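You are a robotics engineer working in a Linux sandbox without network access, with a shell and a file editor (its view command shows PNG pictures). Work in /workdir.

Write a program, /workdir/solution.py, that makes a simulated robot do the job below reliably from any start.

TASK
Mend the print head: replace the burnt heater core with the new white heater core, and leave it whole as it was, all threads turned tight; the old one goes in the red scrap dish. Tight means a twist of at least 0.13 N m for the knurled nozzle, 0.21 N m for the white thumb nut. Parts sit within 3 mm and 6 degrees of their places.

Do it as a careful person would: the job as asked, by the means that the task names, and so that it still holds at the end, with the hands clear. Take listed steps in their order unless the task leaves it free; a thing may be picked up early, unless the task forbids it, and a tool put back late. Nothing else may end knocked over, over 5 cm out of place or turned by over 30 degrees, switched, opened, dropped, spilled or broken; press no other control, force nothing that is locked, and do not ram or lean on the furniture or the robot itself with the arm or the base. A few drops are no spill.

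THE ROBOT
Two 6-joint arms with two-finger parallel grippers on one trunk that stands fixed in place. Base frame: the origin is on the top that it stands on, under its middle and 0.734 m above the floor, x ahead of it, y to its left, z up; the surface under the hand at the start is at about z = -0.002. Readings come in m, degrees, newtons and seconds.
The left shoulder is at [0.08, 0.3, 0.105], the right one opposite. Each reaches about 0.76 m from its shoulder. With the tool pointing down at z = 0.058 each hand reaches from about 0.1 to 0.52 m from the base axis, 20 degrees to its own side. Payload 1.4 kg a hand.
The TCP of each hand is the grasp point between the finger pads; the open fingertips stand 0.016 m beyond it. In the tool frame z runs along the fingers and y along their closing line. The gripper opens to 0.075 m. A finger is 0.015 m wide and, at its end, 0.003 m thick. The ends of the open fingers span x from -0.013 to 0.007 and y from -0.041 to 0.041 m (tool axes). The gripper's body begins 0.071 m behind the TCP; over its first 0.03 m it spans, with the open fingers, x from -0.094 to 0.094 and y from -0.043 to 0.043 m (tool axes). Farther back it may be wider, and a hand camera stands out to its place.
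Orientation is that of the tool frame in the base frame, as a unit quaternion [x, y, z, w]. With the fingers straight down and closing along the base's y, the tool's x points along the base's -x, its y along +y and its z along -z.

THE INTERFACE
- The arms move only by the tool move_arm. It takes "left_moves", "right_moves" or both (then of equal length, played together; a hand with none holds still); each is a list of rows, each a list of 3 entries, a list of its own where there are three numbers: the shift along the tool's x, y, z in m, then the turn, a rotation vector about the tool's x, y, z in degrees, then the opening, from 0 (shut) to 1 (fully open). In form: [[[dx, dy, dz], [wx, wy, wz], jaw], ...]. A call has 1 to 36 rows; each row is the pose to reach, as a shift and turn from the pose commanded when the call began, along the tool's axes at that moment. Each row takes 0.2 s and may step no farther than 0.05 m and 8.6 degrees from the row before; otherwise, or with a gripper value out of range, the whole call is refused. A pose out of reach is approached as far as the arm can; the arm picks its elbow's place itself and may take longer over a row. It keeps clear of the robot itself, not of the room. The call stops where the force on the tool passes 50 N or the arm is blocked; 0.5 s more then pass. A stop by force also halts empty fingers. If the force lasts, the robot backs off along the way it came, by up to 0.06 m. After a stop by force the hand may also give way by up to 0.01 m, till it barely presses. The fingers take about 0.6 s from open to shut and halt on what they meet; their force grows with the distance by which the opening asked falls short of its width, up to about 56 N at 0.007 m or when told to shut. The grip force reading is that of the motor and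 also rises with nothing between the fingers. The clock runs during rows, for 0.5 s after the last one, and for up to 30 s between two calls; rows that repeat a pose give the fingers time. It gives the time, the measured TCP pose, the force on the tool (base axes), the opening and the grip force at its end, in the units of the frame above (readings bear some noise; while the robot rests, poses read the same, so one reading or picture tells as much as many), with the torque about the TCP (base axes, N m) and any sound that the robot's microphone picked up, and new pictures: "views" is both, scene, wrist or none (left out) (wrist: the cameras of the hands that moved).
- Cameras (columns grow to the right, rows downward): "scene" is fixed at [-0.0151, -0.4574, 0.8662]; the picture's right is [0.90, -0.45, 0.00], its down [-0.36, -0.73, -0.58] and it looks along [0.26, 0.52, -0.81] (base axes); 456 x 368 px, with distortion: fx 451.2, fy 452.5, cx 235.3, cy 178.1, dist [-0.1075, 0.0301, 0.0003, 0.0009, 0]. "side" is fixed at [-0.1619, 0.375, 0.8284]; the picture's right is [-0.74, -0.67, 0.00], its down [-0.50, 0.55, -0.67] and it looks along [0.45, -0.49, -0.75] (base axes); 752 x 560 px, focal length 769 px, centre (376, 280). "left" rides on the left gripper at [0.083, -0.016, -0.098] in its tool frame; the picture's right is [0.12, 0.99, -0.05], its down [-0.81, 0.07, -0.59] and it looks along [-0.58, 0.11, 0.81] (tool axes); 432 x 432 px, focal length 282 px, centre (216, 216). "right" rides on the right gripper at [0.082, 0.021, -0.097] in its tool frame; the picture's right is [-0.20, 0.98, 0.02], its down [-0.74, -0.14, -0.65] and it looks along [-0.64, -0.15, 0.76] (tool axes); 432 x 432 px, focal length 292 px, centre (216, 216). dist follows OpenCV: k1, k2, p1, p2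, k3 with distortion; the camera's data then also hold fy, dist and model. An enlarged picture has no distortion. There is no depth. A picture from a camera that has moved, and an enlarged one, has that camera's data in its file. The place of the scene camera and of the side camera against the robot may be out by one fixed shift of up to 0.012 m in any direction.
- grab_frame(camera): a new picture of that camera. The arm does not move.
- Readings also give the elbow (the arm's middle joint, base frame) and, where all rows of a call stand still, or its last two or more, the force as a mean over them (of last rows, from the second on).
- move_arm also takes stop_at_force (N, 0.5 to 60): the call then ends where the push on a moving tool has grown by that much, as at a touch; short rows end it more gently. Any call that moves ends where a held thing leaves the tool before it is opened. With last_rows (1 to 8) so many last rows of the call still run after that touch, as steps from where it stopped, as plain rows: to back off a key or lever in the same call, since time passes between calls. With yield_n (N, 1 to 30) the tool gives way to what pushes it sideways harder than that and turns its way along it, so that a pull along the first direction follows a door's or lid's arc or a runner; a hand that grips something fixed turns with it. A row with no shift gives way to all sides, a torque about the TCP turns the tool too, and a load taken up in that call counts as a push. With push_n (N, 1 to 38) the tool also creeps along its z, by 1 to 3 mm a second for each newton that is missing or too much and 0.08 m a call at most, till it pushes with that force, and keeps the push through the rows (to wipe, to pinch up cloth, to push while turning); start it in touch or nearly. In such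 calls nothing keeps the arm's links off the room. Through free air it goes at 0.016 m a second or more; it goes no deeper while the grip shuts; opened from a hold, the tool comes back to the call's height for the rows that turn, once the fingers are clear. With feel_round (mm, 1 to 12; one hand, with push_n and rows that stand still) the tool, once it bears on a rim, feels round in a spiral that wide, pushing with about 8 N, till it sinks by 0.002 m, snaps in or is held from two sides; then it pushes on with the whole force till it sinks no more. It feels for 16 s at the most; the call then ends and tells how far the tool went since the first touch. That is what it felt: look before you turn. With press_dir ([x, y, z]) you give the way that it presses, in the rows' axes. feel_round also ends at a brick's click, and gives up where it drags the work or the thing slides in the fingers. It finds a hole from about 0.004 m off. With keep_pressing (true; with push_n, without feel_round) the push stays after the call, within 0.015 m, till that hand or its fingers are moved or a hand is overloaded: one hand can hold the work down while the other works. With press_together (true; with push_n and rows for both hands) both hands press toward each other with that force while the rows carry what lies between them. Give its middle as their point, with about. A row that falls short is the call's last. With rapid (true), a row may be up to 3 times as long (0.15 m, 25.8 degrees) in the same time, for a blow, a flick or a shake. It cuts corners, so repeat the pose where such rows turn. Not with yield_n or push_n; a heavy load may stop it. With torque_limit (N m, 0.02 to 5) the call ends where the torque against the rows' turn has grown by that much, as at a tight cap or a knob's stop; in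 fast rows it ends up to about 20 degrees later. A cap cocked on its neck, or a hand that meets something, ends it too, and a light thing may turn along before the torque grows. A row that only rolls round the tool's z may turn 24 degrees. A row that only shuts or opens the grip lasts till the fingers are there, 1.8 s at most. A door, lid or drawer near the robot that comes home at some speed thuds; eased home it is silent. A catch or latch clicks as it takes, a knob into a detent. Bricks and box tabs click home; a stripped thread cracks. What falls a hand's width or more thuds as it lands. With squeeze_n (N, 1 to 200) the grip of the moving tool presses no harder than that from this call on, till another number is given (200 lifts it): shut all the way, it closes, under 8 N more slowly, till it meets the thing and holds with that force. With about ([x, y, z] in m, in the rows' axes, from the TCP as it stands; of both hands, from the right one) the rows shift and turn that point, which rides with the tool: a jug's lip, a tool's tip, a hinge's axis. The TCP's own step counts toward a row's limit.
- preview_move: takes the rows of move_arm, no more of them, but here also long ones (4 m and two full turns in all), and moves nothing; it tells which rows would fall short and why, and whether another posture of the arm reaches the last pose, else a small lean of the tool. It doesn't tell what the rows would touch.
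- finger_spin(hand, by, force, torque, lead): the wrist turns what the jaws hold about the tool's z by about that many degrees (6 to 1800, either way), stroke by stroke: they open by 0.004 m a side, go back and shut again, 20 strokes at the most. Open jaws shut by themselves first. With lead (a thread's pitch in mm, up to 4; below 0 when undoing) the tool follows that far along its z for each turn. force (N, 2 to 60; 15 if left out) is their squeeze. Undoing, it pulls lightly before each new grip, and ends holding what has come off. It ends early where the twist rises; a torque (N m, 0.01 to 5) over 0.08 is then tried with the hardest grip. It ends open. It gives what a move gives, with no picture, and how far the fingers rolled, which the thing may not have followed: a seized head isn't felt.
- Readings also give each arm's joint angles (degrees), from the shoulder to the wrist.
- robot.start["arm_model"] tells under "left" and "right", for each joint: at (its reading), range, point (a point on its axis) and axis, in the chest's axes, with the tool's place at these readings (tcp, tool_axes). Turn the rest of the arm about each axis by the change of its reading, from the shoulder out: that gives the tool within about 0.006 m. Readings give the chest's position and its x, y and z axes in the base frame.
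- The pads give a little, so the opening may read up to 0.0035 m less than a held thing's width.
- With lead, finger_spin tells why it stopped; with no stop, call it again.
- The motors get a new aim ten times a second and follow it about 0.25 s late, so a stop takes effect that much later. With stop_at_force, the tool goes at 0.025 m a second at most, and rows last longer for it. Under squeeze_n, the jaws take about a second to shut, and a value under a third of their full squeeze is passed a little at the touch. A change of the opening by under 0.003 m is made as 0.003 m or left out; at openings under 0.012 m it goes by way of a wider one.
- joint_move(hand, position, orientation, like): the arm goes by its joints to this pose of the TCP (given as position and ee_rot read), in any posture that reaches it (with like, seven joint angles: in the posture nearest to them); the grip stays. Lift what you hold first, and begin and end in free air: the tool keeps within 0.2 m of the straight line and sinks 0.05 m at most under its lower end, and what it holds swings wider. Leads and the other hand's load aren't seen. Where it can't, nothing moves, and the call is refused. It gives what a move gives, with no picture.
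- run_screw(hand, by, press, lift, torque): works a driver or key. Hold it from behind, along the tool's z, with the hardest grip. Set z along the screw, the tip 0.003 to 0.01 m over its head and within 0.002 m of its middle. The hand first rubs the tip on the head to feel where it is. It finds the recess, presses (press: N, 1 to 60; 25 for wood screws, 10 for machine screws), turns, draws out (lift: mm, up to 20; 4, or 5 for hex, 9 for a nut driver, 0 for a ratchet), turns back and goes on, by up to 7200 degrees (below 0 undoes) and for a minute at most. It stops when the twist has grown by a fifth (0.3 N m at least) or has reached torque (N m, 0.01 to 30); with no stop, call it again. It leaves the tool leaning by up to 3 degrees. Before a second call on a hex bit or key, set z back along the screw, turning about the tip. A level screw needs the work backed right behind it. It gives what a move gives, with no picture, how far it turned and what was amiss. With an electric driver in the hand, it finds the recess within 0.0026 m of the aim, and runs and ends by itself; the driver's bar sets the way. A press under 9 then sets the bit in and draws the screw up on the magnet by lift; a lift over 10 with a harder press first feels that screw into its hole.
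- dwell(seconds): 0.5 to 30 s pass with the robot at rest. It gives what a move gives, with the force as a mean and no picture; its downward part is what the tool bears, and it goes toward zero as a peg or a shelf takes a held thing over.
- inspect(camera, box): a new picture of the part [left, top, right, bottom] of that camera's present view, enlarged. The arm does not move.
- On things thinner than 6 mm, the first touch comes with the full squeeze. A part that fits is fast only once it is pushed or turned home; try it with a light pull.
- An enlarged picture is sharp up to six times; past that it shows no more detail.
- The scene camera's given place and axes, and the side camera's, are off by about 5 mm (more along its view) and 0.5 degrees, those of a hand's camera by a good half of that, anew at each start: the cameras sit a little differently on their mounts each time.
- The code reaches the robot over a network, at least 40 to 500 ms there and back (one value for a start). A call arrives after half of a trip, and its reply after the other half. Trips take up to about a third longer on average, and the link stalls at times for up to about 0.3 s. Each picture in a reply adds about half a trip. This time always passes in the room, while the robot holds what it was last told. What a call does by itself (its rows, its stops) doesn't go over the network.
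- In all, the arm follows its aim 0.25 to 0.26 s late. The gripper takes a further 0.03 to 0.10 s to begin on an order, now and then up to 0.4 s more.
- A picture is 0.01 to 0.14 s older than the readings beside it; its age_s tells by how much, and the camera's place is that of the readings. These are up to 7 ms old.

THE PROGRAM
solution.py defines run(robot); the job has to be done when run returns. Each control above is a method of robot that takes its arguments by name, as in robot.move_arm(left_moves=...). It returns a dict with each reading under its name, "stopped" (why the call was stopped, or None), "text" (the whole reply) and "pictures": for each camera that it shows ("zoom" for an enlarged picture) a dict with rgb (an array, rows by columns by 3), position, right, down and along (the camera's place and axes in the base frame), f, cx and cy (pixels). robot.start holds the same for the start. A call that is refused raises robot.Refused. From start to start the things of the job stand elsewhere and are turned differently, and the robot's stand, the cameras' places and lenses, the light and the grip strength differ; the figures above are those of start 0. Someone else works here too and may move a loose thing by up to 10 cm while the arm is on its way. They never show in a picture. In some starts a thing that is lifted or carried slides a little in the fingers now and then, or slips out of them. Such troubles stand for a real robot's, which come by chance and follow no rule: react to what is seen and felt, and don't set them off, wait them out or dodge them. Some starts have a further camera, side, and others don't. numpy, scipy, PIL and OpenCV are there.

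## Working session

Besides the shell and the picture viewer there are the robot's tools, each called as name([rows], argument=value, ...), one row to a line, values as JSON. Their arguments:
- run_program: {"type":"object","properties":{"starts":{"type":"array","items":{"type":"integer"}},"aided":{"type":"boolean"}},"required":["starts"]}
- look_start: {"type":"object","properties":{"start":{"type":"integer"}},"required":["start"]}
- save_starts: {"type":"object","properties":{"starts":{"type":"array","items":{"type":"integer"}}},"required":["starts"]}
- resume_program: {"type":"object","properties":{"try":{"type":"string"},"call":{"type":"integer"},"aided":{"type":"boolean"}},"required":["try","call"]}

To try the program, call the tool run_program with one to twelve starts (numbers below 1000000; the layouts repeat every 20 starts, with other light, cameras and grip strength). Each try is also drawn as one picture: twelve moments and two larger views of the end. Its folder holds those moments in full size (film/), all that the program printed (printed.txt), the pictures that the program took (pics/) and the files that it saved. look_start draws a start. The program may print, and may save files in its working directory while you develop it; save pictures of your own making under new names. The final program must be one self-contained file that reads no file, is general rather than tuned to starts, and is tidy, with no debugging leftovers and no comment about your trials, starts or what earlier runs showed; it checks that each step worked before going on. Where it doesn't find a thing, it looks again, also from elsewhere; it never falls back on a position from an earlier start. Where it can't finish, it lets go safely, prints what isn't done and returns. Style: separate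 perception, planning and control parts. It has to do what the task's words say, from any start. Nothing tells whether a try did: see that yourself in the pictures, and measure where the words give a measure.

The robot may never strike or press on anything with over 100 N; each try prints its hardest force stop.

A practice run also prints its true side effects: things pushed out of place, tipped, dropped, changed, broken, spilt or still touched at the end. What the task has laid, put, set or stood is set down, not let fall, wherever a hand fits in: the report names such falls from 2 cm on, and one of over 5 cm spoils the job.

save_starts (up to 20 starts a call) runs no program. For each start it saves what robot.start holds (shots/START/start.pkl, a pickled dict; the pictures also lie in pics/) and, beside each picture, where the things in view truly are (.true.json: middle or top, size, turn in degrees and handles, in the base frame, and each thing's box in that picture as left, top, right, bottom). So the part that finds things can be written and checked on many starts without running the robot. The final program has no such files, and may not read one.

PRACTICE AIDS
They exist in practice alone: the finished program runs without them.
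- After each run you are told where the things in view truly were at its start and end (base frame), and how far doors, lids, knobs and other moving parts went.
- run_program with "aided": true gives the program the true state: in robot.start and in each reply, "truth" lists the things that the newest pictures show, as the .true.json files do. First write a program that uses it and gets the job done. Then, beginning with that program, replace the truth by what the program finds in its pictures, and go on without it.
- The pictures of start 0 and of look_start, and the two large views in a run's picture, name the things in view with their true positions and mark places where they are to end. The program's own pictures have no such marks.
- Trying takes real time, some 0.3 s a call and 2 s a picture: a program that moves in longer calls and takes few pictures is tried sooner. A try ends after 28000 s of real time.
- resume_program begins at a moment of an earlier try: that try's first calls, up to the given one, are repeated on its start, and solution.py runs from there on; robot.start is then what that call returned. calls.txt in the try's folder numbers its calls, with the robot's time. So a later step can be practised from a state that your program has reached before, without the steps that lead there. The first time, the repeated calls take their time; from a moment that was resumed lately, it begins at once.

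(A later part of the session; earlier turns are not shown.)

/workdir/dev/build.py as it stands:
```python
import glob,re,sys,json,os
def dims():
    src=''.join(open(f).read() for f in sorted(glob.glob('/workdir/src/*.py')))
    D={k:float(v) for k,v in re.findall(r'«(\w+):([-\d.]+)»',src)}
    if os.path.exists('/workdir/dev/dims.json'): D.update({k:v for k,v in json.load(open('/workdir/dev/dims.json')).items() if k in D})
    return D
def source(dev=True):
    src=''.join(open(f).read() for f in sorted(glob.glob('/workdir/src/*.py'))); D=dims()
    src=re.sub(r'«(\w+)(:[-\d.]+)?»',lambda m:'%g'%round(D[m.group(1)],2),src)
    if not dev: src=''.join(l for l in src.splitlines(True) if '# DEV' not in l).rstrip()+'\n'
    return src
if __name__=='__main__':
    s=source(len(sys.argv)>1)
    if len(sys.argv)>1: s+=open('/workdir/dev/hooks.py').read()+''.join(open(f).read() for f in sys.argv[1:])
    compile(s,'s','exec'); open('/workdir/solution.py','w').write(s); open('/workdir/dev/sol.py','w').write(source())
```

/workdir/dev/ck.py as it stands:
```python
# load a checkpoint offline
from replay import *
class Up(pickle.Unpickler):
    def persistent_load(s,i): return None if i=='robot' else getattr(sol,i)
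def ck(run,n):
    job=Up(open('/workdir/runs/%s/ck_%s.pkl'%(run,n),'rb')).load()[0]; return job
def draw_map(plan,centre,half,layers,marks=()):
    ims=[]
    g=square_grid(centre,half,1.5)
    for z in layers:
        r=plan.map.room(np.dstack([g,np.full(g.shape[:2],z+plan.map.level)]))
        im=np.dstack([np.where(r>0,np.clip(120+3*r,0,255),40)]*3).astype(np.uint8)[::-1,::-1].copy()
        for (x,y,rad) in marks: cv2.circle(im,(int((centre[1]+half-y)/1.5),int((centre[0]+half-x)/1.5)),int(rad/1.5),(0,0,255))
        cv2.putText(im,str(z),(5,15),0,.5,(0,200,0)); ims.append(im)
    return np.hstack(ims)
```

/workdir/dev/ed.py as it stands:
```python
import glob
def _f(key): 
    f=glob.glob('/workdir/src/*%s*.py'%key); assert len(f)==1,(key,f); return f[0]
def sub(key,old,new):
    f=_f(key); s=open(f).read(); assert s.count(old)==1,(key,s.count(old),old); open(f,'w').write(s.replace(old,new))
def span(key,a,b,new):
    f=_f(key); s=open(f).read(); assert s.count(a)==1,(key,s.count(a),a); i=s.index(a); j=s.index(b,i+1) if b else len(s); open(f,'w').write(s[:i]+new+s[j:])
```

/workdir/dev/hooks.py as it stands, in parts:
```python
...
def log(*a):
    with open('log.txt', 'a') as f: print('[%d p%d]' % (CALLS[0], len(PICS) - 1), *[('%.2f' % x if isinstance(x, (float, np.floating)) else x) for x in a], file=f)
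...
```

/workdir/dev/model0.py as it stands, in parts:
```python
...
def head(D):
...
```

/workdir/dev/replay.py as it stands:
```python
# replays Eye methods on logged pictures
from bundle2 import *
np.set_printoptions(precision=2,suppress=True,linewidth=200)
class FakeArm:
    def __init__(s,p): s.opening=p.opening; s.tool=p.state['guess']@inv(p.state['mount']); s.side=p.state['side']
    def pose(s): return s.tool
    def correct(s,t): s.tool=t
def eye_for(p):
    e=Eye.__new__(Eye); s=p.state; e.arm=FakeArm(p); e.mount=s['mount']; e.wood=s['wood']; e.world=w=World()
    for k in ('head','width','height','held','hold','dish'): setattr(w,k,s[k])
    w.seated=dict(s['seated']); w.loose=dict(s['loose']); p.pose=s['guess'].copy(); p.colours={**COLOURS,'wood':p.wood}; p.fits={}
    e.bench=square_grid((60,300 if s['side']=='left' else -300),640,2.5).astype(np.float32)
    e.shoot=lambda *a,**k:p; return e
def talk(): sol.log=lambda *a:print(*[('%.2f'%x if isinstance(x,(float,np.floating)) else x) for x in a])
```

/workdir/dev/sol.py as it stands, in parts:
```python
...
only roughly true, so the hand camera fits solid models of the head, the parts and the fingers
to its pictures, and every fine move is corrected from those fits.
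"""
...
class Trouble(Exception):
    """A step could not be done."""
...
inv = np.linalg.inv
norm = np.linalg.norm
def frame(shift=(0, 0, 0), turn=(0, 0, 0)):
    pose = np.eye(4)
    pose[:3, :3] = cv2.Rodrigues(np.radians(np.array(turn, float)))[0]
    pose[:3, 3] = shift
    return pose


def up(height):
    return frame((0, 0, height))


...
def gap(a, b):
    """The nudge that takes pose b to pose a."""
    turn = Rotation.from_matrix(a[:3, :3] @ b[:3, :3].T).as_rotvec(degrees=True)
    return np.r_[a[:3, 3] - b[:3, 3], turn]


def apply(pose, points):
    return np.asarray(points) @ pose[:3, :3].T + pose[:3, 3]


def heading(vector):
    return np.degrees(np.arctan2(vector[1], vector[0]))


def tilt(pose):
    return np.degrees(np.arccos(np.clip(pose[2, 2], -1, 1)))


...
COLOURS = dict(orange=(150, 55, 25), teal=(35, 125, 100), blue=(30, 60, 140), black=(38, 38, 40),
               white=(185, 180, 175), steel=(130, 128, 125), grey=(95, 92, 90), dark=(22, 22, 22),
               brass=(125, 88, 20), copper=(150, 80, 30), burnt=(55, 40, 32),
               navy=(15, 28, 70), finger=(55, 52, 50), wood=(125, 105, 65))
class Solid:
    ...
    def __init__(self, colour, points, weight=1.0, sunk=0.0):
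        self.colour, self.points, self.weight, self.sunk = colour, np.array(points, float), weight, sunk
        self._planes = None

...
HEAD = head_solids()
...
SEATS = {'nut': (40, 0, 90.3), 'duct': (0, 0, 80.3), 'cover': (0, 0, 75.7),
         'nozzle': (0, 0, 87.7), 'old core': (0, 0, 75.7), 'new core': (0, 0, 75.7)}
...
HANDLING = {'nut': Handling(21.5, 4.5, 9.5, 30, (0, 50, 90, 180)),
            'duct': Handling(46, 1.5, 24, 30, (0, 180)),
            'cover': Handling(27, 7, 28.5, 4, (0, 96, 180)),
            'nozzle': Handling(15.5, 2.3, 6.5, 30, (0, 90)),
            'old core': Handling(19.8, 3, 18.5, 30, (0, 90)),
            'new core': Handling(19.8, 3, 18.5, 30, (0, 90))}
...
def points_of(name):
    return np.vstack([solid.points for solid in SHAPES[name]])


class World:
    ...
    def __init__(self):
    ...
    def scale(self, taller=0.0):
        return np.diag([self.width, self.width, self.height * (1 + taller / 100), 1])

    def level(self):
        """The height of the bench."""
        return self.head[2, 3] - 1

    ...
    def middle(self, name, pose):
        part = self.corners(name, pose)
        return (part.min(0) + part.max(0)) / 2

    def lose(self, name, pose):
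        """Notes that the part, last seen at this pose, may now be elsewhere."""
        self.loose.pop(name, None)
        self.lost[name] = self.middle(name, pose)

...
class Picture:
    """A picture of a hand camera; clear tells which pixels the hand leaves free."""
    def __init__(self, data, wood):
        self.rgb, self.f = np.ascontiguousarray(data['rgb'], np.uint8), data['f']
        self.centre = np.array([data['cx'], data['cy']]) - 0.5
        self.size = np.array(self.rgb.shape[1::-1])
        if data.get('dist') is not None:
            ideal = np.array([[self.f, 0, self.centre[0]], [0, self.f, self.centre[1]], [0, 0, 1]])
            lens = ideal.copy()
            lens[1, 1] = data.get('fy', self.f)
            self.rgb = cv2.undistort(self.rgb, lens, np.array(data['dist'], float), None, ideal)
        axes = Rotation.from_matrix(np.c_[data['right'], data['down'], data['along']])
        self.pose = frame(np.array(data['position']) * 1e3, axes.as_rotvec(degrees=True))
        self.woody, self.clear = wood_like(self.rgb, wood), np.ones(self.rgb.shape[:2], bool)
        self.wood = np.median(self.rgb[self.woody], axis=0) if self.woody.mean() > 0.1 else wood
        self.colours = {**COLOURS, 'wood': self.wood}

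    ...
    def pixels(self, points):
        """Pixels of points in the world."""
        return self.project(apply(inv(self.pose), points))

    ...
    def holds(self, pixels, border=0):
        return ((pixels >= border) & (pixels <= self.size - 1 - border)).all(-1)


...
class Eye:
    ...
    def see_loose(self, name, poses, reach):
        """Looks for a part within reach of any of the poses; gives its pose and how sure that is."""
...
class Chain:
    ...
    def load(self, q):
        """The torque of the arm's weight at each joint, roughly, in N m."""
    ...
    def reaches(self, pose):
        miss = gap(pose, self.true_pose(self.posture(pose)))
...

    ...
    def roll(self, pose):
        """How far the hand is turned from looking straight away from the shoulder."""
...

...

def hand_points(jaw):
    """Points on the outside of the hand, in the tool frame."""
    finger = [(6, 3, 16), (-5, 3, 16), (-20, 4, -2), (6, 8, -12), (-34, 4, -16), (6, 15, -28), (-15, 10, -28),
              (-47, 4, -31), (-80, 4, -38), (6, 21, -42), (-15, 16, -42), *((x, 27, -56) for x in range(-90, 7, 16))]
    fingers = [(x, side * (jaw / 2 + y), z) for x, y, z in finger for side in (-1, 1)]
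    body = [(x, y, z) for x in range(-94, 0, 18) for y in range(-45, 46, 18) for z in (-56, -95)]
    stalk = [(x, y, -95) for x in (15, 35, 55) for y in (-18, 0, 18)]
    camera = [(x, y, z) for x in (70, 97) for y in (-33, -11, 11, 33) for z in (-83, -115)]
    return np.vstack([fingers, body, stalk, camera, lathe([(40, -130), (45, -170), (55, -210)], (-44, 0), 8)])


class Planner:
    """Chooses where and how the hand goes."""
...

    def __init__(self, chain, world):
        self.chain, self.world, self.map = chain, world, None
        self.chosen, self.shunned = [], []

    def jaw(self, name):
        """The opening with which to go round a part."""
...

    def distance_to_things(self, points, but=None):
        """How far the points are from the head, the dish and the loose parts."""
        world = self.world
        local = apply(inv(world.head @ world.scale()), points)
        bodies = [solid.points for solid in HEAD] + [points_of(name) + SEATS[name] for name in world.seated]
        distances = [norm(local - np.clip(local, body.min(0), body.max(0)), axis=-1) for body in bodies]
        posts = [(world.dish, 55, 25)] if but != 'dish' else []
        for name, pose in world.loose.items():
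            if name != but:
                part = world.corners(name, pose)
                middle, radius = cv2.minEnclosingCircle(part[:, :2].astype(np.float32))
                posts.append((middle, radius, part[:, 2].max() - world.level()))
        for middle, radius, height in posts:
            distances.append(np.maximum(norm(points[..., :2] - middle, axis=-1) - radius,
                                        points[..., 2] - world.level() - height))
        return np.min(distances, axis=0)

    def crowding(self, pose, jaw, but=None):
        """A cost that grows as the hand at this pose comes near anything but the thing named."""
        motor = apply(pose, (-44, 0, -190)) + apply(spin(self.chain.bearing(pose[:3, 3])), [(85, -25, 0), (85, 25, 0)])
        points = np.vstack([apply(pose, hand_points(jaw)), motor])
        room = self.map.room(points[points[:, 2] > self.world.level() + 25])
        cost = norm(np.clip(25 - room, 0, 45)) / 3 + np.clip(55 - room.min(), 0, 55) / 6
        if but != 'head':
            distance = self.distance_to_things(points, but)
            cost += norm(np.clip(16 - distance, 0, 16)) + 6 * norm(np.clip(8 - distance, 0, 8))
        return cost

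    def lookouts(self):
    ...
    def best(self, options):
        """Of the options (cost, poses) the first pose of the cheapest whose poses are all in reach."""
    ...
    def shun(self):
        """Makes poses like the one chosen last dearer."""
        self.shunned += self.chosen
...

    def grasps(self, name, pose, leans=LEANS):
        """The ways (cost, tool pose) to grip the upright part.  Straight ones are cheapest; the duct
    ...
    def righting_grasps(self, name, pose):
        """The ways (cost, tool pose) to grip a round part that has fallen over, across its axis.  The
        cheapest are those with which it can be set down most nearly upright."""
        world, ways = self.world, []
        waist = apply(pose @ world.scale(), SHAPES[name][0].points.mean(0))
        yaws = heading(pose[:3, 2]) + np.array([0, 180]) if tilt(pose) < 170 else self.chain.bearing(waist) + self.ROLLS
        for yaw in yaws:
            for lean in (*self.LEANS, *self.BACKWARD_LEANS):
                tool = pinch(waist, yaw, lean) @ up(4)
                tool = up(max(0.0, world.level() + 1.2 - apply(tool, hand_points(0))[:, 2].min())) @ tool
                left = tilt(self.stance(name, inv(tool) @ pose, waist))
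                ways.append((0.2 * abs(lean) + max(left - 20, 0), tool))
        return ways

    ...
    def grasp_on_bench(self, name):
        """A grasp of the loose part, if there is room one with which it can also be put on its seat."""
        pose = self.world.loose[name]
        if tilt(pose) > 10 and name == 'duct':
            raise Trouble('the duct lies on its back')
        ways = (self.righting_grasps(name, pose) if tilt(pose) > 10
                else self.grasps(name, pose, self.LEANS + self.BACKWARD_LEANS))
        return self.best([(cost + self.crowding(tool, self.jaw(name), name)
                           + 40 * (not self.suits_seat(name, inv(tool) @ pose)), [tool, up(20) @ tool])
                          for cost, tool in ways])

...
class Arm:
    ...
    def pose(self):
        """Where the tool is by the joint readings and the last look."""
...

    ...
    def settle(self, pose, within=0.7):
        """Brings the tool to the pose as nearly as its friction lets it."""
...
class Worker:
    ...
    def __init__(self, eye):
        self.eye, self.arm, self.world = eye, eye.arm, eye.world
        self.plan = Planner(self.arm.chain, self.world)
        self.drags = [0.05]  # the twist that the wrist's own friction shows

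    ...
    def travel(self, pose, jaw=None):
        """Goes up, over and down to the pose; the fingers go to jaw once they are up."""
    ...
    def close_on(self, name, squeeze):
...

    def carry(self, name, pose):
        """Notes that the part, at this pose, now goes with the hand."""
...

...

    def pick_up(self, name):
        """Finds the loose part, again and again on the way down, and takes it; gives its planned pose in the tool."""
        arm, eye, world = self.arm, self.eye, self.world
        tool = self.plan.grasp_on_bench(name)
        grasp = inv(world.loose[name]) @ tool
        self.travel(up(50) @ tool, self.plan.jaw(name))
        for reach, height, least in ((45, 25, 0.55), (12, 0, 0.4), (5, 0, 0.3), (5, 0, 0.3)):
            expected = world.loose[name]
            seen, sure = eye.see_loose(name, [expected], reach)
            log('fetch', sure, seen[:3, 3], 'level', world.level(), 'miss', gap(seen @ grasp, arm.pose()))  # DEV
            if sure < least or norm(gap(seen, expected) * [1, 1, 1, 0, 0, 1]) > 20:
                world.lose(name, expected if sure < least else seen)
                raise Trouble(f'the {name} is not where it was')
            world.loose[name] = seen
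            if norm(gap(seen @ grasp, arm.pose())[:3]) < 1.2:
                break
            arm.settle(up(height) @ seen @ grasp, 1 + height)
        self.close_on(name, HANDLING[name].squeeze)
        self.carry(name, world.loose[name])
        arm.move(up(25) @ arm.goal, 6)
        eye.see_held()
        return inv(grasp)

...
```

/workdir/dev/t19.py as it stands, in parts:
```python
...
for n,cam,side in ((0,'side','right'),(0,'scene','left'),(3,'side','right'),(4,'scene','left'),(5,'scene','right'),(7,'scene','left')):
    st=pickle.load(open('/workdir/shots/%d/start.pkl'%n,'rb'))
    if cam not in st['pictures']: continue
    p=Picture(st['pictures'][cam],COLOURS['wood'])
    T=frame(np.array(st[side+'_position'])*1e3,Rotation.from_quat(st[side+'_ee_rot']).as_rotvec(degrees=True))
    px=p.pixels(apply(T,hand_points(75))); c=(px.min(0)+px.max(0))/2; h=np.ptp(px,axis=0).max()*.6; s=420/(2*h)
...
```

View /workdir/pics/a.png

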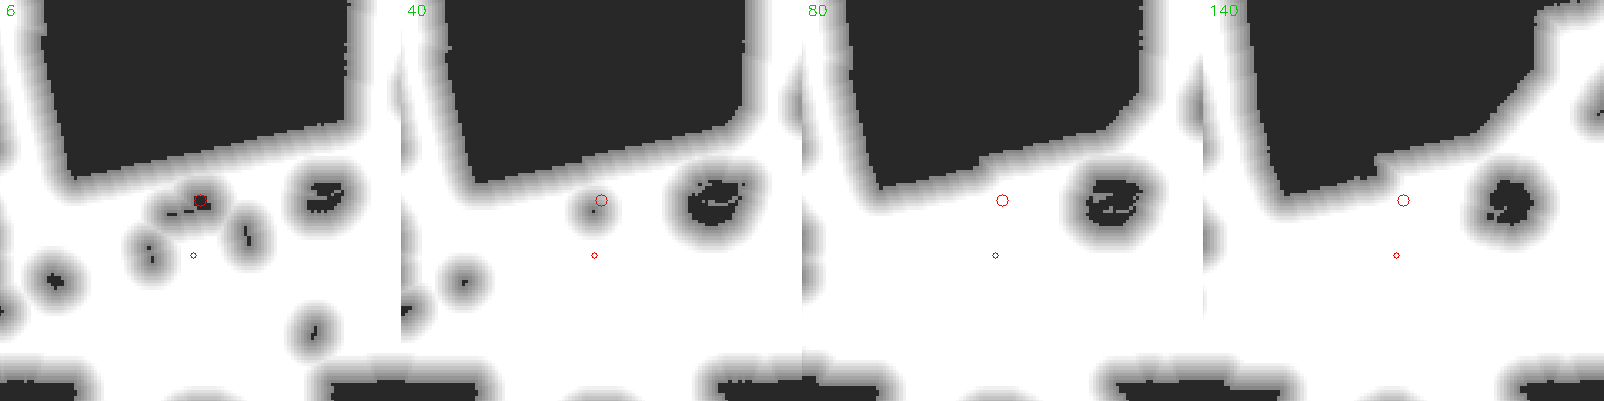

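```bash
cd /workdir/dev && cat > t23.py <<'E'
from ck import *
for run in sys.argv[1:]:
    job=ck(run,8); w=job.worker; pl=w.plan; W=w.world; name='new core'; pose=W.loose[name]
    print('core in head',apply(inv(W.head@W.scale()),pose[:3,3]), 'head',W.head[:3,3],heading(W.head[:3,0]),W.width,W.height)
    L=(-20,-10,0,5,10,15,20,28)
    ways=pl.grasps(name,pose,L); n=len(L); jaw=pl.jaw(name)-7
    print('     ',*['%15d'%l for l in L])
    def cell(t):
        pts=apply(t,hand_points(jaw)); d=pl.distance_to_things(pts,name)
        cam=(t@w.eye.mount)[:3,3]; ray=np.linspace(cam,W.middle(name,pose),30); v=pl.distance_to_things(ray,name).min()
        return '%3d/%3d d%2d v%2d%s'%(pl.crowding(t,jaw,name)-pl.crowding(t,jaw,'head'),pl.crowding(t,jaw,'head'),d.min(),v,' ' if pl.chain.reaches(t) and pl.chain.reaches(up(20)@t) else 'x')
    for i,r in enumerate(pl.ROLLS):
        print('%5d'%r,*[cell(t) for c,t in ways[i*n:(i+1)*n]])
E
python3 t23.py 030_start317 028_start117; cd ..; for s in 17 37; do ls shots/$s 2>/dev/null | head -2; done; ls shots | tr '\n' ' '
```

```text
core in head [25.54 80.82 -1.26] head [292.75  12.02  -6.03] -78.95840135113491 0.9912508499475674 1.0900151224625634
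                  -20             -10               0               5              10              15              20              28
 -105 277/ 28 d 0 v18  217/ 43 d 0 v18  192/ 62 d 0 v18  186/ 66 d 0 v18  152/ 72 d 0 v18  119/ 77 d 0 v18   87/ 83 d 2 v18   12/ 93 d 8 v18 
  -90 226/ 26 d 0 v18  186/ 44 d 0 v18  166/ 60 d 0 v18  157/ 65 d 0 v18  138/ 71 d 0 v18   97/ 75 d 0 v18   76/ 81 d 1 v18   31/ 90 d 6 v18 
  -75 177/ 36 d 0 v18  154/ 42 d 0 v18  159/ 55 d 0 v18  146/ 60 d 0 v18  143/ 63 d 0 v18  106/ 66 d 0 v18   69/ 71 d 3 v18   43/ 80 d 3 v18 
  -60 135/ 42 d 0 v18x 118/ 38 d 1 v18  119/ 45 d 0 v18  114/ 45 d 1 v18  121/ 50 d 0 v18   98/ 53 d 1 v18   72/ 55 d 2 v18   58/ 64 d 2 v18 
  -45  94/ 42 d 0 v18x 105/ 29 d 1 v18x 107/ 32 d 0 v18  106/ 33 d 0 v18  109/ 35 d 0 v18  113/ 36 d 0 v18  112/ 38 d 0 v18  112/ 46 d 0 v18 
  -30  76/ 34 d 1 v17x  76/ 20 d 1 v16x 106/ 20 d 0 v14  112/ 23 d 0 v13  114/ 24 d 0 v14  118/ 28 d 0 v14  124/ 28 d 0 v13  133/ 36 d 0 v12 
  -15  64/ 51 d 1 v14x  65/ 42 d 1 v 9x  68/ 34 d 1 v 3   77/ 35 d 1 v 1  103/ 28 d 1 v 0  120/ 27 d 0 v 0  123/ 30 d 0 v 1  136/ 30 d 0 v 2 
    0  54/ 81 d 1 v11x  55/ 66 d 1 v 4x  56/ 50 d 1 v 0   57/ 44 d 1 v 0   58/ 39 d 1 v 0   63/ 36 d 1 v 0   81/ 28 d 1 v 0  123/ 23 d 0 v 0 
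   15  41/101 d 3 v 9x  43/ 86 d 3 v 0x  60/ 64 d 3 v 0   77/ 55 d 0 v 0   54/ 46 d 3 v 0   70/ 36 d 1 v 0   52/ 30 d 3 v 0   96/ 22 d 0 v 0 
   30  21/118 d 6 v10x  23/101 d 5 v 0x  28/ 74 d 5 v 0   68/ 63 d 0 v 0   67/ 52 d 0 v 0   81/ 39 d 0 v 0   52/ 32 d 5 v 0   96/ 26 d 2 v 0 
   45   6/128 d 9 v13x  10/111 d 8 v 8x  35/ 87 d 4 v 2   76/ 73 d 0 v 3   86/ 58 d 1 v 4   86/ 46 d 0 v 0   73/ 38 d 3 v 0  121/ 30 d 0 v 0 
   60   5/132 d10 v15x  10/118 d 7 v12   49/ 94 d 3 v 0   83/ 78 d 0 v 0   78/ 66 d 0 v 0   87/ 48 d 2 v 0  109/ 38 d 0 v 0  136/ 23 d 0 v 0 
   75  15/131 d 6 v16   21/117 d 6 v13   31/ 94 d 5 v10   73/ 78 d 0 v 8  109/ 62 d 0 v 7  120/ 47 d 0 v 5  117/ 36 d 0 v 3  137/ 25 d 0 v 0 
   90  37/122 d 3 v17   42/107 d 3 v14   90/ 85 d 0 v12   97/ 70 d 0 v10  117/ 57 d 0 v 8  108/ 45 d 0 v 7  114/ 36 d 0 v 5  131/ 29 d 0 v 2 
  105  54/108 d 1 v18   69/ 94 d 1 v16   97/ 75 d 1 v14  106/ 66 d 0 v13  110/ 54 d 0 v11  107/ 45 d 0 v10   88/ 39 d 1 v 8  100/ 28 d 0 v 5 
core in head [25.6  81.72 -1.14] head [276.76  13.28  -1.1 ] -79.68945386866744 0.9878576691685308 1.0808381249791514
                  -20             -10               0               5              10              15              20              28
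 -105  56/ 81 d 2 v19   57/ 75 d 1 v19   60/ 56 d 1 v18   72/ 51 d 1 v17   99/ 45 d 1 v17  113/ 42 d 0 v16  116/ 38 d 0 v15  128/ 31 d 0 v12 
  -90  48/104 d 2 v18   49/ 95 d 2 v16   50/ 75 d 2 v 9   51/ 65 d 2 v 5   53/ 56 d 2 v 4   58/ 49 d 2 v 3   81/ 42 d 2 v 3  121/ 33 d 0 v 3 
  -75  35/117 d 4 v17   37/105 d 3 v10   58/ 88 d 2 v 1   74/ 75 d 0 v 0   48/ 63 d 3 v 0   73/ 56 d 0 v 0   49/ 44 d 4 v 0   82/ 34 d 1 v 0 
  -60  16/129 d 6 v15x  18/115 d 6 v 5   23/ 97 d 6 v 0   60/ 83 d 1 v 0   71/ 68 d 0 v 0   82/ 57 d 0 v 0   50/ 47 d 4 v 0   85/ 34 d 3 v 0 
  -45   5/137 d10 v12x   9/120 d 8 v 2   38/105 d 4 v 0   75/ 89 d 1 v 0   87/ 74 d 0 v 0   82/ 56 d 0 v 0   61/ 45 d 4 v 0  105/ 32 d 1 v 0 
  -30   4/137 d11 v11x   8/121 d 8 v 2x  41/103 d 4 v 3   87/ 91 d 0 v 3   68/ 74 d 1 v 3   82/ 59 d 2 v 0  104/ 47 d 0 v 0  136/ 31 d 0 v 0 
  -15   8/132 d 7 v12x  13/116 d 7 v 9x  24/ 99 d 6 v 0   73/ 85 d 0 v 0   95/ 69 d 1 v 0  117/ 58 d 0 v 0  112/ 47 d 0 v 0  132/ 34 d 0 v 0 
    0  29/121 d 4 v16x  34/105 d 4 v13x  78/ 87 d 1 v 5   92/ 77 d 1 v 6  109/ 66 d 0 v 6  104/ 55 d 0 v 5  108/ 47 d 0 v 4  125/ 42 d 0 v 1 
   15  46/103 d 2 v16x  56/ 90 d 2 v14x  86/ 75 d 1 v12   99/ 67 d 0 v10  102/ 59 d 0 v 9  105/ 54 d 0 v 7   84/ 48 d 2 v 6   88/ 43 d 1 v 2 
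   30  69/ 81 d 2 v17x  83/ 70 d 1 v16x 102/ 60 d 0 v14   89/ 54 d 1 v13   68/ 48 d 1 v12   66/ 48 d 1 v10   68/ 39 d 2 v 9   80/ 38 d 2 v 6 
   45  99/ 44 d 2 v18x 105/ 39 d 0 v17   81/ 39 d 2 v16   75/ 40 d 2 v16   72/ 39 d 2 v15   71/ 40 d 2 v15   65/ 35 d 2 v14   62/ 36 d 2 v12 
   60 149/ 25 d 0 v19x 112/ 25 d 0 v19   90/ 31 d 1 v19   81/ 40 d 3 v19   71/ 43 d 3 v19   62/ 43 d 3 v19   59/ 42 d 3 v19   58/ 44 d 3 v19 
   75 169/ 25 d 0 v19  150/ 26 d 0 v19  125/ 34 d 0 v19  104/ 43 d 0 v19   95/ 46 d 0 v19   76/ 52 d 2 v19   60/ 56 d 3 v19   51/ 64 d 3 v19 
   90 236/ 30 d 0 v19  191/ 32 d 0 v19  163/ 45 d 0 v19  151/ 50 d 0 v19  117/ 59 d 0 v19   95/ 64 d 0 v19   73/ 70 d 2 v19   40/ 81 d 4 v19 
  105 265/ 28 d 0 v19  214/ 38 d 0 v19  199/ 53 d 0 v19  186/ 59 d 0 v19  139/ 67 d 0 v19   99/ 72 d 1 v19   47/ 81 d 5 v19   21/ 91 d 6 v19x
pics
start.pkl
0 1 10 11 12 13 14 15 16 17 18 19 2 20 21 23 3 33 4 40 5 53 6 7 8 9 
```

View /workdir/runs/030_start317/film.png

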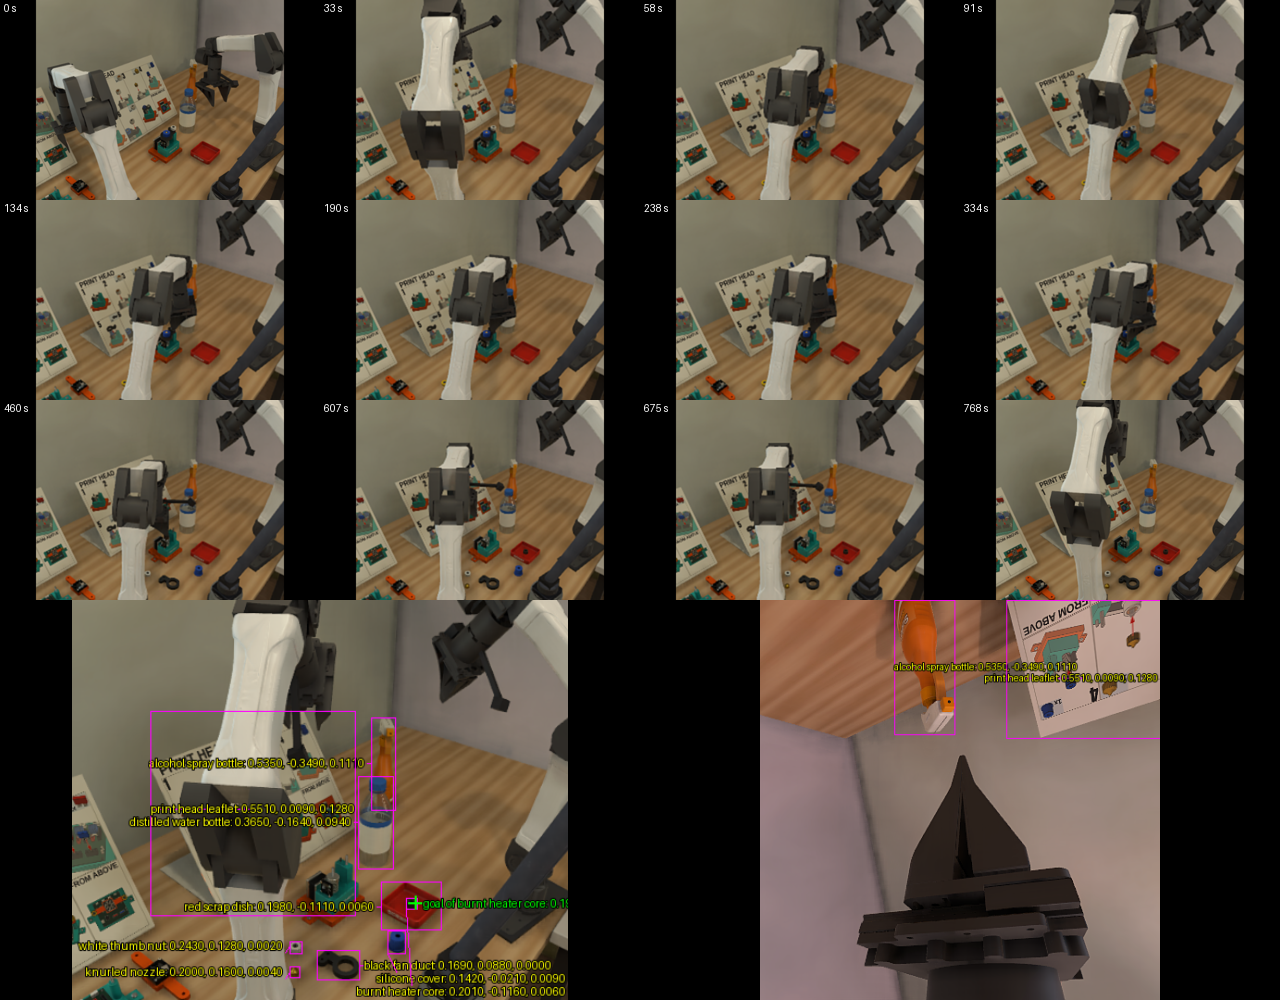

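```bash
cd /workdir/dev && cat > t24.py <<'E'
import pickle,numpy as np,cv2,sys
import sol; from sol import *
ims=[]
for n in (0,4,7,9,13,16):
    s=pickle.load(open('/workdir/shots/%d/start.pkl'%n,'rb'))
    for cam in ('side','scene'):
        if cam not in s['pictures']: continue
        p=Picture(s['pictures'][cam],COLOURS['wood'])
        for side in ('left','right'):
            T=frame(np.array(s[side+'_position'])*1e3,Rotation.from_quat(s[side+'_ee_rot']).as_rotvec(degrees=True))
            c=p.pixels(apply(T,[(30,0,-90)]))[0]; d=apply(inv(p.pose),T[:3,3])[2]; h=int(110*p.f/d)
            if not p.holds(c,h*0.6) or h<60: continue
            M=np.array([[200/h,0,200-c[0]*200/h],[0,200/h,200-c[1]*200/h]])
            im=cv2.warpAffine(p.rgb,M,(400,400),flags=cv2.INTER_CUBIC); im=(255*(im/255.)**0.6).astype(np.uint8)
            cp=np.array(s['pictures'][side]['position'])*1e3
            u=p.pixels(cp[None])[0]; u=M@np.r_[u,1]; cv2.circle(im,tuple(u.astype(int).tolist()),2,(255,0,0),-1)
            cv2.putText(im,'%d %s %s %s'%(n,cam,side,apply(inv(T),cp).round()),(3,12),0,.45,(255,255,0)); ims.append((h,im))
ims=[i for h,i in sorted(ims,key=lambda a:-a[0])[:12]]
while len(ims)%4: ims.append(ims[0]*0)
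cv2.imwrite('/workdir/pics/a.png',np.vstack([np.hstack(ims[i:i+4]) for i in range(0,len(ims),4)])[...,::-1])
E
python3 t24.py
```

```text
(no output)
```

View /workdir/pics/a.png

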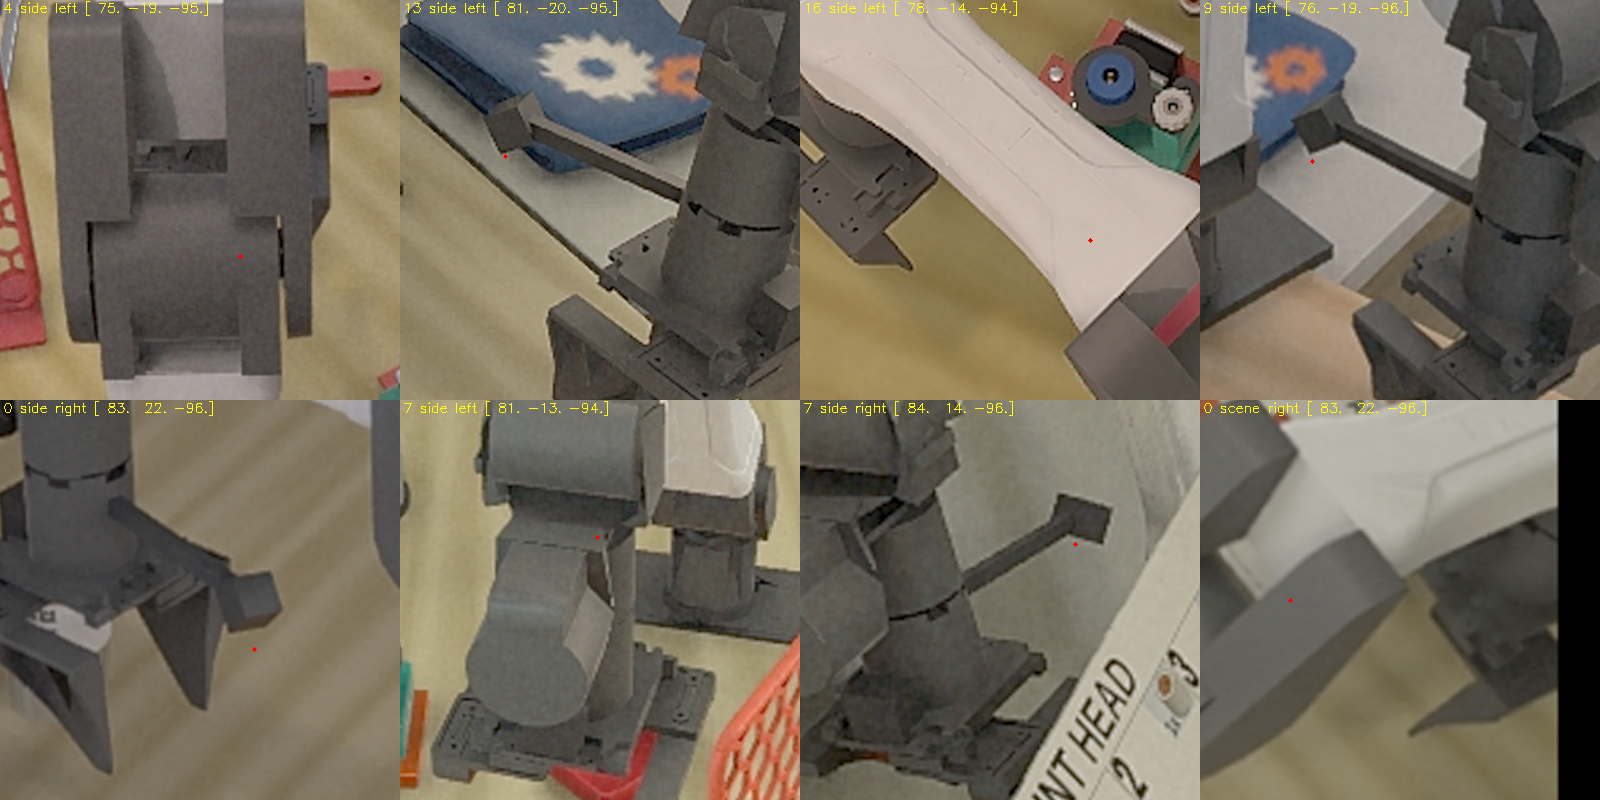

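```bash
cd /workdir/dev && cat > _e.py <<'E'
from ed import *
sub('45_','''def hand_points(jaw):
    """Points on the outside of the hand, in the tool frame."""''','''def hand_points(jaw, mount):
    """Points on the outside of the hand and of its camera, in the tool frame."""''')
span('45_',"    stalk = [(x, y, -95)","    return np.vstack([fingers",'''    stalk = np.linspace((-5, 0, -103), mount[:3, 3] - [0, 0, 5], 8)
    camera = apply(mount, [(x, y, z) for x in (-13, 0, 13) for y in (-13, 0, 13) for z in (0, -26)])
''')
sub('45_','''    def __init__(self, chain, world):
        self.chain, self.world, self.map = chain, world, None''','''    def __init__(self, chain, mount, world):
        self.chain, self.mount, self.world, self.map = chain, mount, world, None''')
span('45_',"    def distance_to_things(","        posts = [(world.dish",'''    def distance_to_head(self, points):
        world = self.world
        local = apply(inv(world.head @ world.scale()), points)
        bodies = [solid.points for solid in HEAD] + [points_of(name) + SEATS[name] for name in world.seated]
        return np.min([norm(local - np.clip(local, body.min(0), body.max(0)), axis=-1) for body in bodies], axis=0)

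    def distance_to_things(self, points, but=None):
        """How far the points are from the head, the dish and the loose parts."""
        world, distances = self.world, [self.distance_to_head(points)]
''')
sub('45_',"apply(pose, hand_points(jaw))","apply(pose, hand_points(jaw, self.mount))")
sub('45_',"""                tool = up(max(0.0, world.level() + 1.2 - apply(tool, hand_points(0))[:, 2].min())) @ tool
""","""                lowest = apply(tool, hand_points(0, self.mount))[:, 2].min()
                tool = up(max(0.0, world.level() + 1.2 - lowest)) @ tool
""")
sub('45_',"""            cost += norm(np.clip(16 - distance, 0, 16)) + 6 * norm(np.clip(8 - distance, 0, 8))
        return cost
""",'''            cost += sum(weight * norm(np.clip(near - distance, 0, near)) for near, weight in ((16, 1), (8, 6), (4, 12)))
        return cost

    def sees(self, name, tool):
        """Whether the head leaves the camera a free view of the loose part."""
        ray = np.linspace(apply(tool, self.mount[:3, 3]), self.world.middle(name, self.world.loose[name]), 40)
        return self.distance_to_head(ray).min() > 4

    def hover(self, name, tool):
        """How far above a grasp the hand has to stop for a look at the loose part."""
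        return next((height for height in (50, 80, 110, 140) if self.sees(name, up(height) @ tool)), 170)
''')
sub('45_',"""        return self.best([(cost + self.crowding(tool, self.jaw(name), name)
""","""        return self.best([(cost + self.crowding(tool, self.jaw(name), name) + 0.5 * (self.hover(name, tool) - 50)
""")
sub('60_',"Planner(self.arm.chain, self.world)","Planner(self.arm.chain, eye.mount, self.world)")
span('60_',"    def pick_up(self","        self.close_on(name, HANDLING[name].squeeze)\n        self.carry(name, world.loose",'''    def look_again(self, name, reach, least):
        """Measures the loose part's pose anew; it counts as lost if it has gone or moved far."""
        expected = self.world.loose[name]
        seen, sure = self.eye.see_loose(name, [expected], reach)
        log('fetch', sure, seen[:3, 3], 'level', self.world.level(), 'moved', gap(seen, expected))  # DEV
        if sure < least or norm(gap(seen, expected) * [1, 1, 1, 0, 0, 1]) > 20:
            self.world.lose(name, expected if sure < least else seen)
            self.plan.shun()
            raise Trouble(f'the {name} is not where it was')
        self.world.loose[name] = seen

    def pick_up(self, name):
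        """Finds the loose part, again and again on the way down, and takes it; gives its planned pose in the tool."""
        arm, eye, world = self.arm, self.eye, self.world
        tool = self.plan.grasp_on_bench(name)
        grasp = inv(world.loose[name]) @ tool
        self.travel(up(self.plan.hover(name, tool)) @ tool, self.plan.jaw(name))
        self.look_again(name, 45, 0.55)
        for height, reach, least in ((25, 12, 0.4), (0, 5, 0.3), (0, 5, 0.3), (0, 5, 0.3)):
            arm.settle(up(height) @ world.loose[name] @ grasp, 1 + height)
            if self.plan.sees(name, arm.goal):
                self.look_again(name, reach, least)
            if norm(gap(world.loose[name] @ grasp, arm.pose())[:3]) < 1.2:
                break
''')
E
python3 _e.py && cd .. && python3 dev/build.py dev/full.py && python3 dev/check.py; cd dev; cat > t23.py <<'E'
from ck import *
for run in sys.argv[1:]:
    job=ck(run,8); w=job.worker; pl=w.plan; pl.mount=w.eye.mount; pl.shunned=[]; W=w.world; name='new core'; pose=W.loose[name]
    L=(-10,0,5,10,15,20,28)
    ways=pl.grasps(name,pose,L); n=len(L); jaw=pl.jaw(name)
    print('     ',*['%17d'%l for l in L])
    def cell(t):
        pts=apply(t,hand_points(jaw,pl.mount)); d=pl.distance_to_things(pts,name)
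        return '%3d/%3d d%2d h%3d%s'%(pl.crowding(t,jaw,name)-pl.crowding(t,jaw,'head'),pl.crowding(t,jaw,'head'),d.min(),pl.hover(name,t),' ' if pl.chain.reaches(t) and pl.chain.reaches(up(20)@t) else 'x')
    for i,r in enumerate(pl.ROLLS):
        print('%5d'%r,*[cell(t) for c,t in ways[i*n:(i+1)*n]])
    import time; t0=time.time(); t=pl.grasp_on_bench(name); print(pl.chain.roll(t),180-tilt(t),time.time()-t0)
E
python3 t23.py 030_start317 028_start117
```

```text
undefined self in top
long lines [] lines 1852
                    -10                 0                 5                10                15                20                28
 -105 386/ 57 d 0 h 50  348/ 74 d 0 h 50  333/ 77 d 0 h 50  251/ 79 d 0 h 50  165/ 82 d 0 h 50  114/ 87 d 1 h 50   19/ 95 d 7 h 50 
  -90 308/ 49 d 0 h 50  298/ 67 d 0 h 50  243/ 73 d 0 h 50  235/ 77 d 0 h 50  165/ 79 d 0 h 50  174/ 85 d 0 h 50   53/ 94 d 4 h 50 
  -75 264/ 36 d 0 h 50  272/ 48 d 0 h 50  272/ 55 d 0 h 50  260/ 60 d 0 h 50  179/ 65 d 0 h 50  125/ 71 d 1 h 50  107/ 80 d 1 h 50 
  -60 220/ 25 d 0 h 50  240/ 26 d 0 h 50  213/ 26 d 0 h 50  263/ 30 d 0 h 50  204/ 35 d 0 h 50  158/ 36 d 0 h 50  140/ 50 d 0 h 50 
  -45 207/ 21 d 0 h 50x 215/ 26 d 0 h 50  218/ 27 d 0 h 50  229/ 29 d 0 h 50  239/ 30 d 0 h 50  246/ 34 d 0 h 50  238/ 42 d 0 h 50 
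  -30 173/ 19 d 0 h 50x 204/ 19 d 0 h 50  225/ 23 d 0 h 50  232/ 24 d 0 h 50  241/ 27 d 0 h 50  247/ 28 d 0 h 50  274/ 36 d 0 h 50 
  -15 140/ 43 d 0 h 50x 142/ 34 d 0 h 50  148/ 35 d 0 h 50  171/ 29 d 0 h 50  232/ 27 d 0 h 50  240/ 30 d 0 h 80  249/ 30 d 0 h110 
    0 118/ 67 d 0 h 50x 118/ 51 d 0 h 50  119/ 46 d 0 h 80  120/ 40 d 0 h 80  124/ 36 d 0 h110  130/ 29 d 0 h140  188/ 23 d 0 h170 
   15  96/ 87 d 0 h 50x 101/ 64 d 0 h 80  101/ 55 d 0 h110   98/ 47 d 0 h140   96/ 36 d 0 h140   99/ 31 d 1 h170  152/ 21 d 0 h170 
   30  33/101 d 4 h 50x  39/ 74 d 4 h 80   41/ 64 d 4 h110   53/ 52 d 4 h140  103/ 39 d 1 h170  123/ 32 d 0 h170  152/ 26 d 0 h170 
   45  11/112 d 8 h 50x  56/ 88 d 3 h 50   30/ 74 d 5 h 50   10/ 58 d 8 h 50    9/ 47 d 8 h 50   15/ 38 d 7 h 50  109/ 30 d 0 h 80 
   60   9/118 d 9 h 50   36/ 95 d 4 h 50   27/ 78 d 6 h 50   44/ 66 d 4 h 80   91/ 48 d 2 h110  158/ 38 d 0 h110  203/ 23 d 0 h140 
   75  26/117 d 5 h 50   31/ 93 d 5 h 50   64/ 78 d 3 h 50  133/ 62 d 0 h 50  166/ 47 d 0 h 50  170/ 36 d 0 h 50  199/ 24 d 0 h 50 
   90  85/106 d 1 h 50  134/ 85 d 1 h 50  169/ 70 d 0 h 50  178/ 57 d 0 h 50  195/ 45 d 0 h 50  213/ 37 d 0 h 50  222/ 29 d 0 h 50 
  105 146/ 94 d 0 h 50  191/ 74 d 0 h 50  194/ 66 d 0 h 50  213/ 56 d 0 h 50  230/ 49 d 0 h 50  179/ 43 d 0 h 50  176/ 35 d 0 h 50 
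45.4805457776595 15.0 0.46136903762817383
                    -10                 0                 5                10                15                20                28
 -105 133/ 76 d 0 h 50  135/ 57 d 0 h 50  142/ 52 d 0 h 50  171/ 46 d 0 h 50  229/ 43 d 0 h 50  236/ 38 d 0 h 50  244/ 31 d 0 h 50 
  -90 117/ 95 d 0 h 50  117/ 75 d 0 h 50  117/ 65 d 0 h 50  119/ 58 d 0 h 50  122/ 50 d 0 h 50  130/ 43 d 0 h 50  192/ 35 d 0 h 80 
  -75  83/105 d 1 h 50   84/ 88 d 1 h 50   84/ 75 d 1 h 50   83/ 63 d 1 h 80   82/ 56 d 1 h110   84/ 45 d 1 h110  143/ 35 d 0 h140 
  -60  29/115 d 5 h 50   30/ 97 d 4 h 50   30/ 83 d 4 h 80   30/ 68 d 5 h110   29/ 57 d 5 h140   28/ 47 d 5 h170   66/ 34 d 3 h170 
  -45   6/120 d 9 h 50   33/105 d 5 h 80   33/ 89 d 5 h110   57/ 74 d 3 h140  117/ 56 d 0 h140  102/ 45 d 0 h170  114/ 31 d 2 h170 
  -30   6/121 d11 h 50x  29/103 d 5 h 80   25/ 91 d 6 h 80   12/ 73 d 8 h 80   48/ 59 d 3 h 50  124/ 46 d 0 h 50  170/ 31 d 0 h 80 
  -15  20/117 d 6 h 50x  57/ 99 d 3 h 50   79/ 85 d 3 h 50  134/ 70 d 0 h 80  164/ 59 d 0 h110  175/ 48 d 0 h110  201/ 34 d 0 h140 
    0  65/105 d 2 h 50x 106/ 87 d 2 h 50  139/ 77 d 1 h 50  167/ 67 d 0 h 50  181/ 57 d 0 h 50  196/ 48 d 0 h 50  213/ 43 d 0 h 50 
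   15 134/ 90 d 0 h 50x 183/ 76 d 0 h 50  184/ 68 d 0 h 50  199/ 60 d 0 h 50  223/ 54 d 0 h 50  183/ 48 d 0 h 50  154/ 43 d 0 h 50 
   30 183/ 70 d 0 h 50x 193/ 61 d 0 h 50  179/ 55 d 0 h 50  147/ 49 d 0 h 50  140/ 48 d 0 h 50  147/ 40 d 0 h 50  184/ 38 d 0 h 50 
   45 231/ 38 d 0 h 50  180/ 38 d 0 h 50  168/ 40 d 0 h 50  166/ 39 d 0 h 50  169/ 40 d 0 h 50  164/ 36 d 0 h 50  154/ 36 d 0 h 50 
   60 238/ 25 d 0 h 50  211/ 27 d 0 h 50  198/ 35 d 0 h 50  184/ 36 d 0 h 50  165/ 38 d 0 h 50  160/ 36 d 0 h 50  158/ 40 d 0 h 50 
   75 276/ 23 d 0 h 50  239/ 37 d 0 h 50  217/ 45 d 0 h 50  210/ 49 d 0 h 50  177/ 51 d 0 h 50  153/ 51 d 0 h 50  136/ 58 d 0 h 50 
   90 332/ 21 d 0 h 50  300/ 35 d 0 h 50  269/ 47 d 0 h 50  205/ 56 d 0 h 50  177/ 66 d 0 h 50  150/ 72 d 0 h 50   94/ 84 d 1 h 50 
  105 324/ 26 d 0 h 50  325/ 49 d 0 h 50  295/ 60 d 0 h 50  227/ 71 d 0 h 50  144/ 77 d 1 h 50   51/ 85 d 4 h 50   37/ 94 d 4 h 50x
-30.25454516326505 10.000000000000028 0.2486109733581543
```

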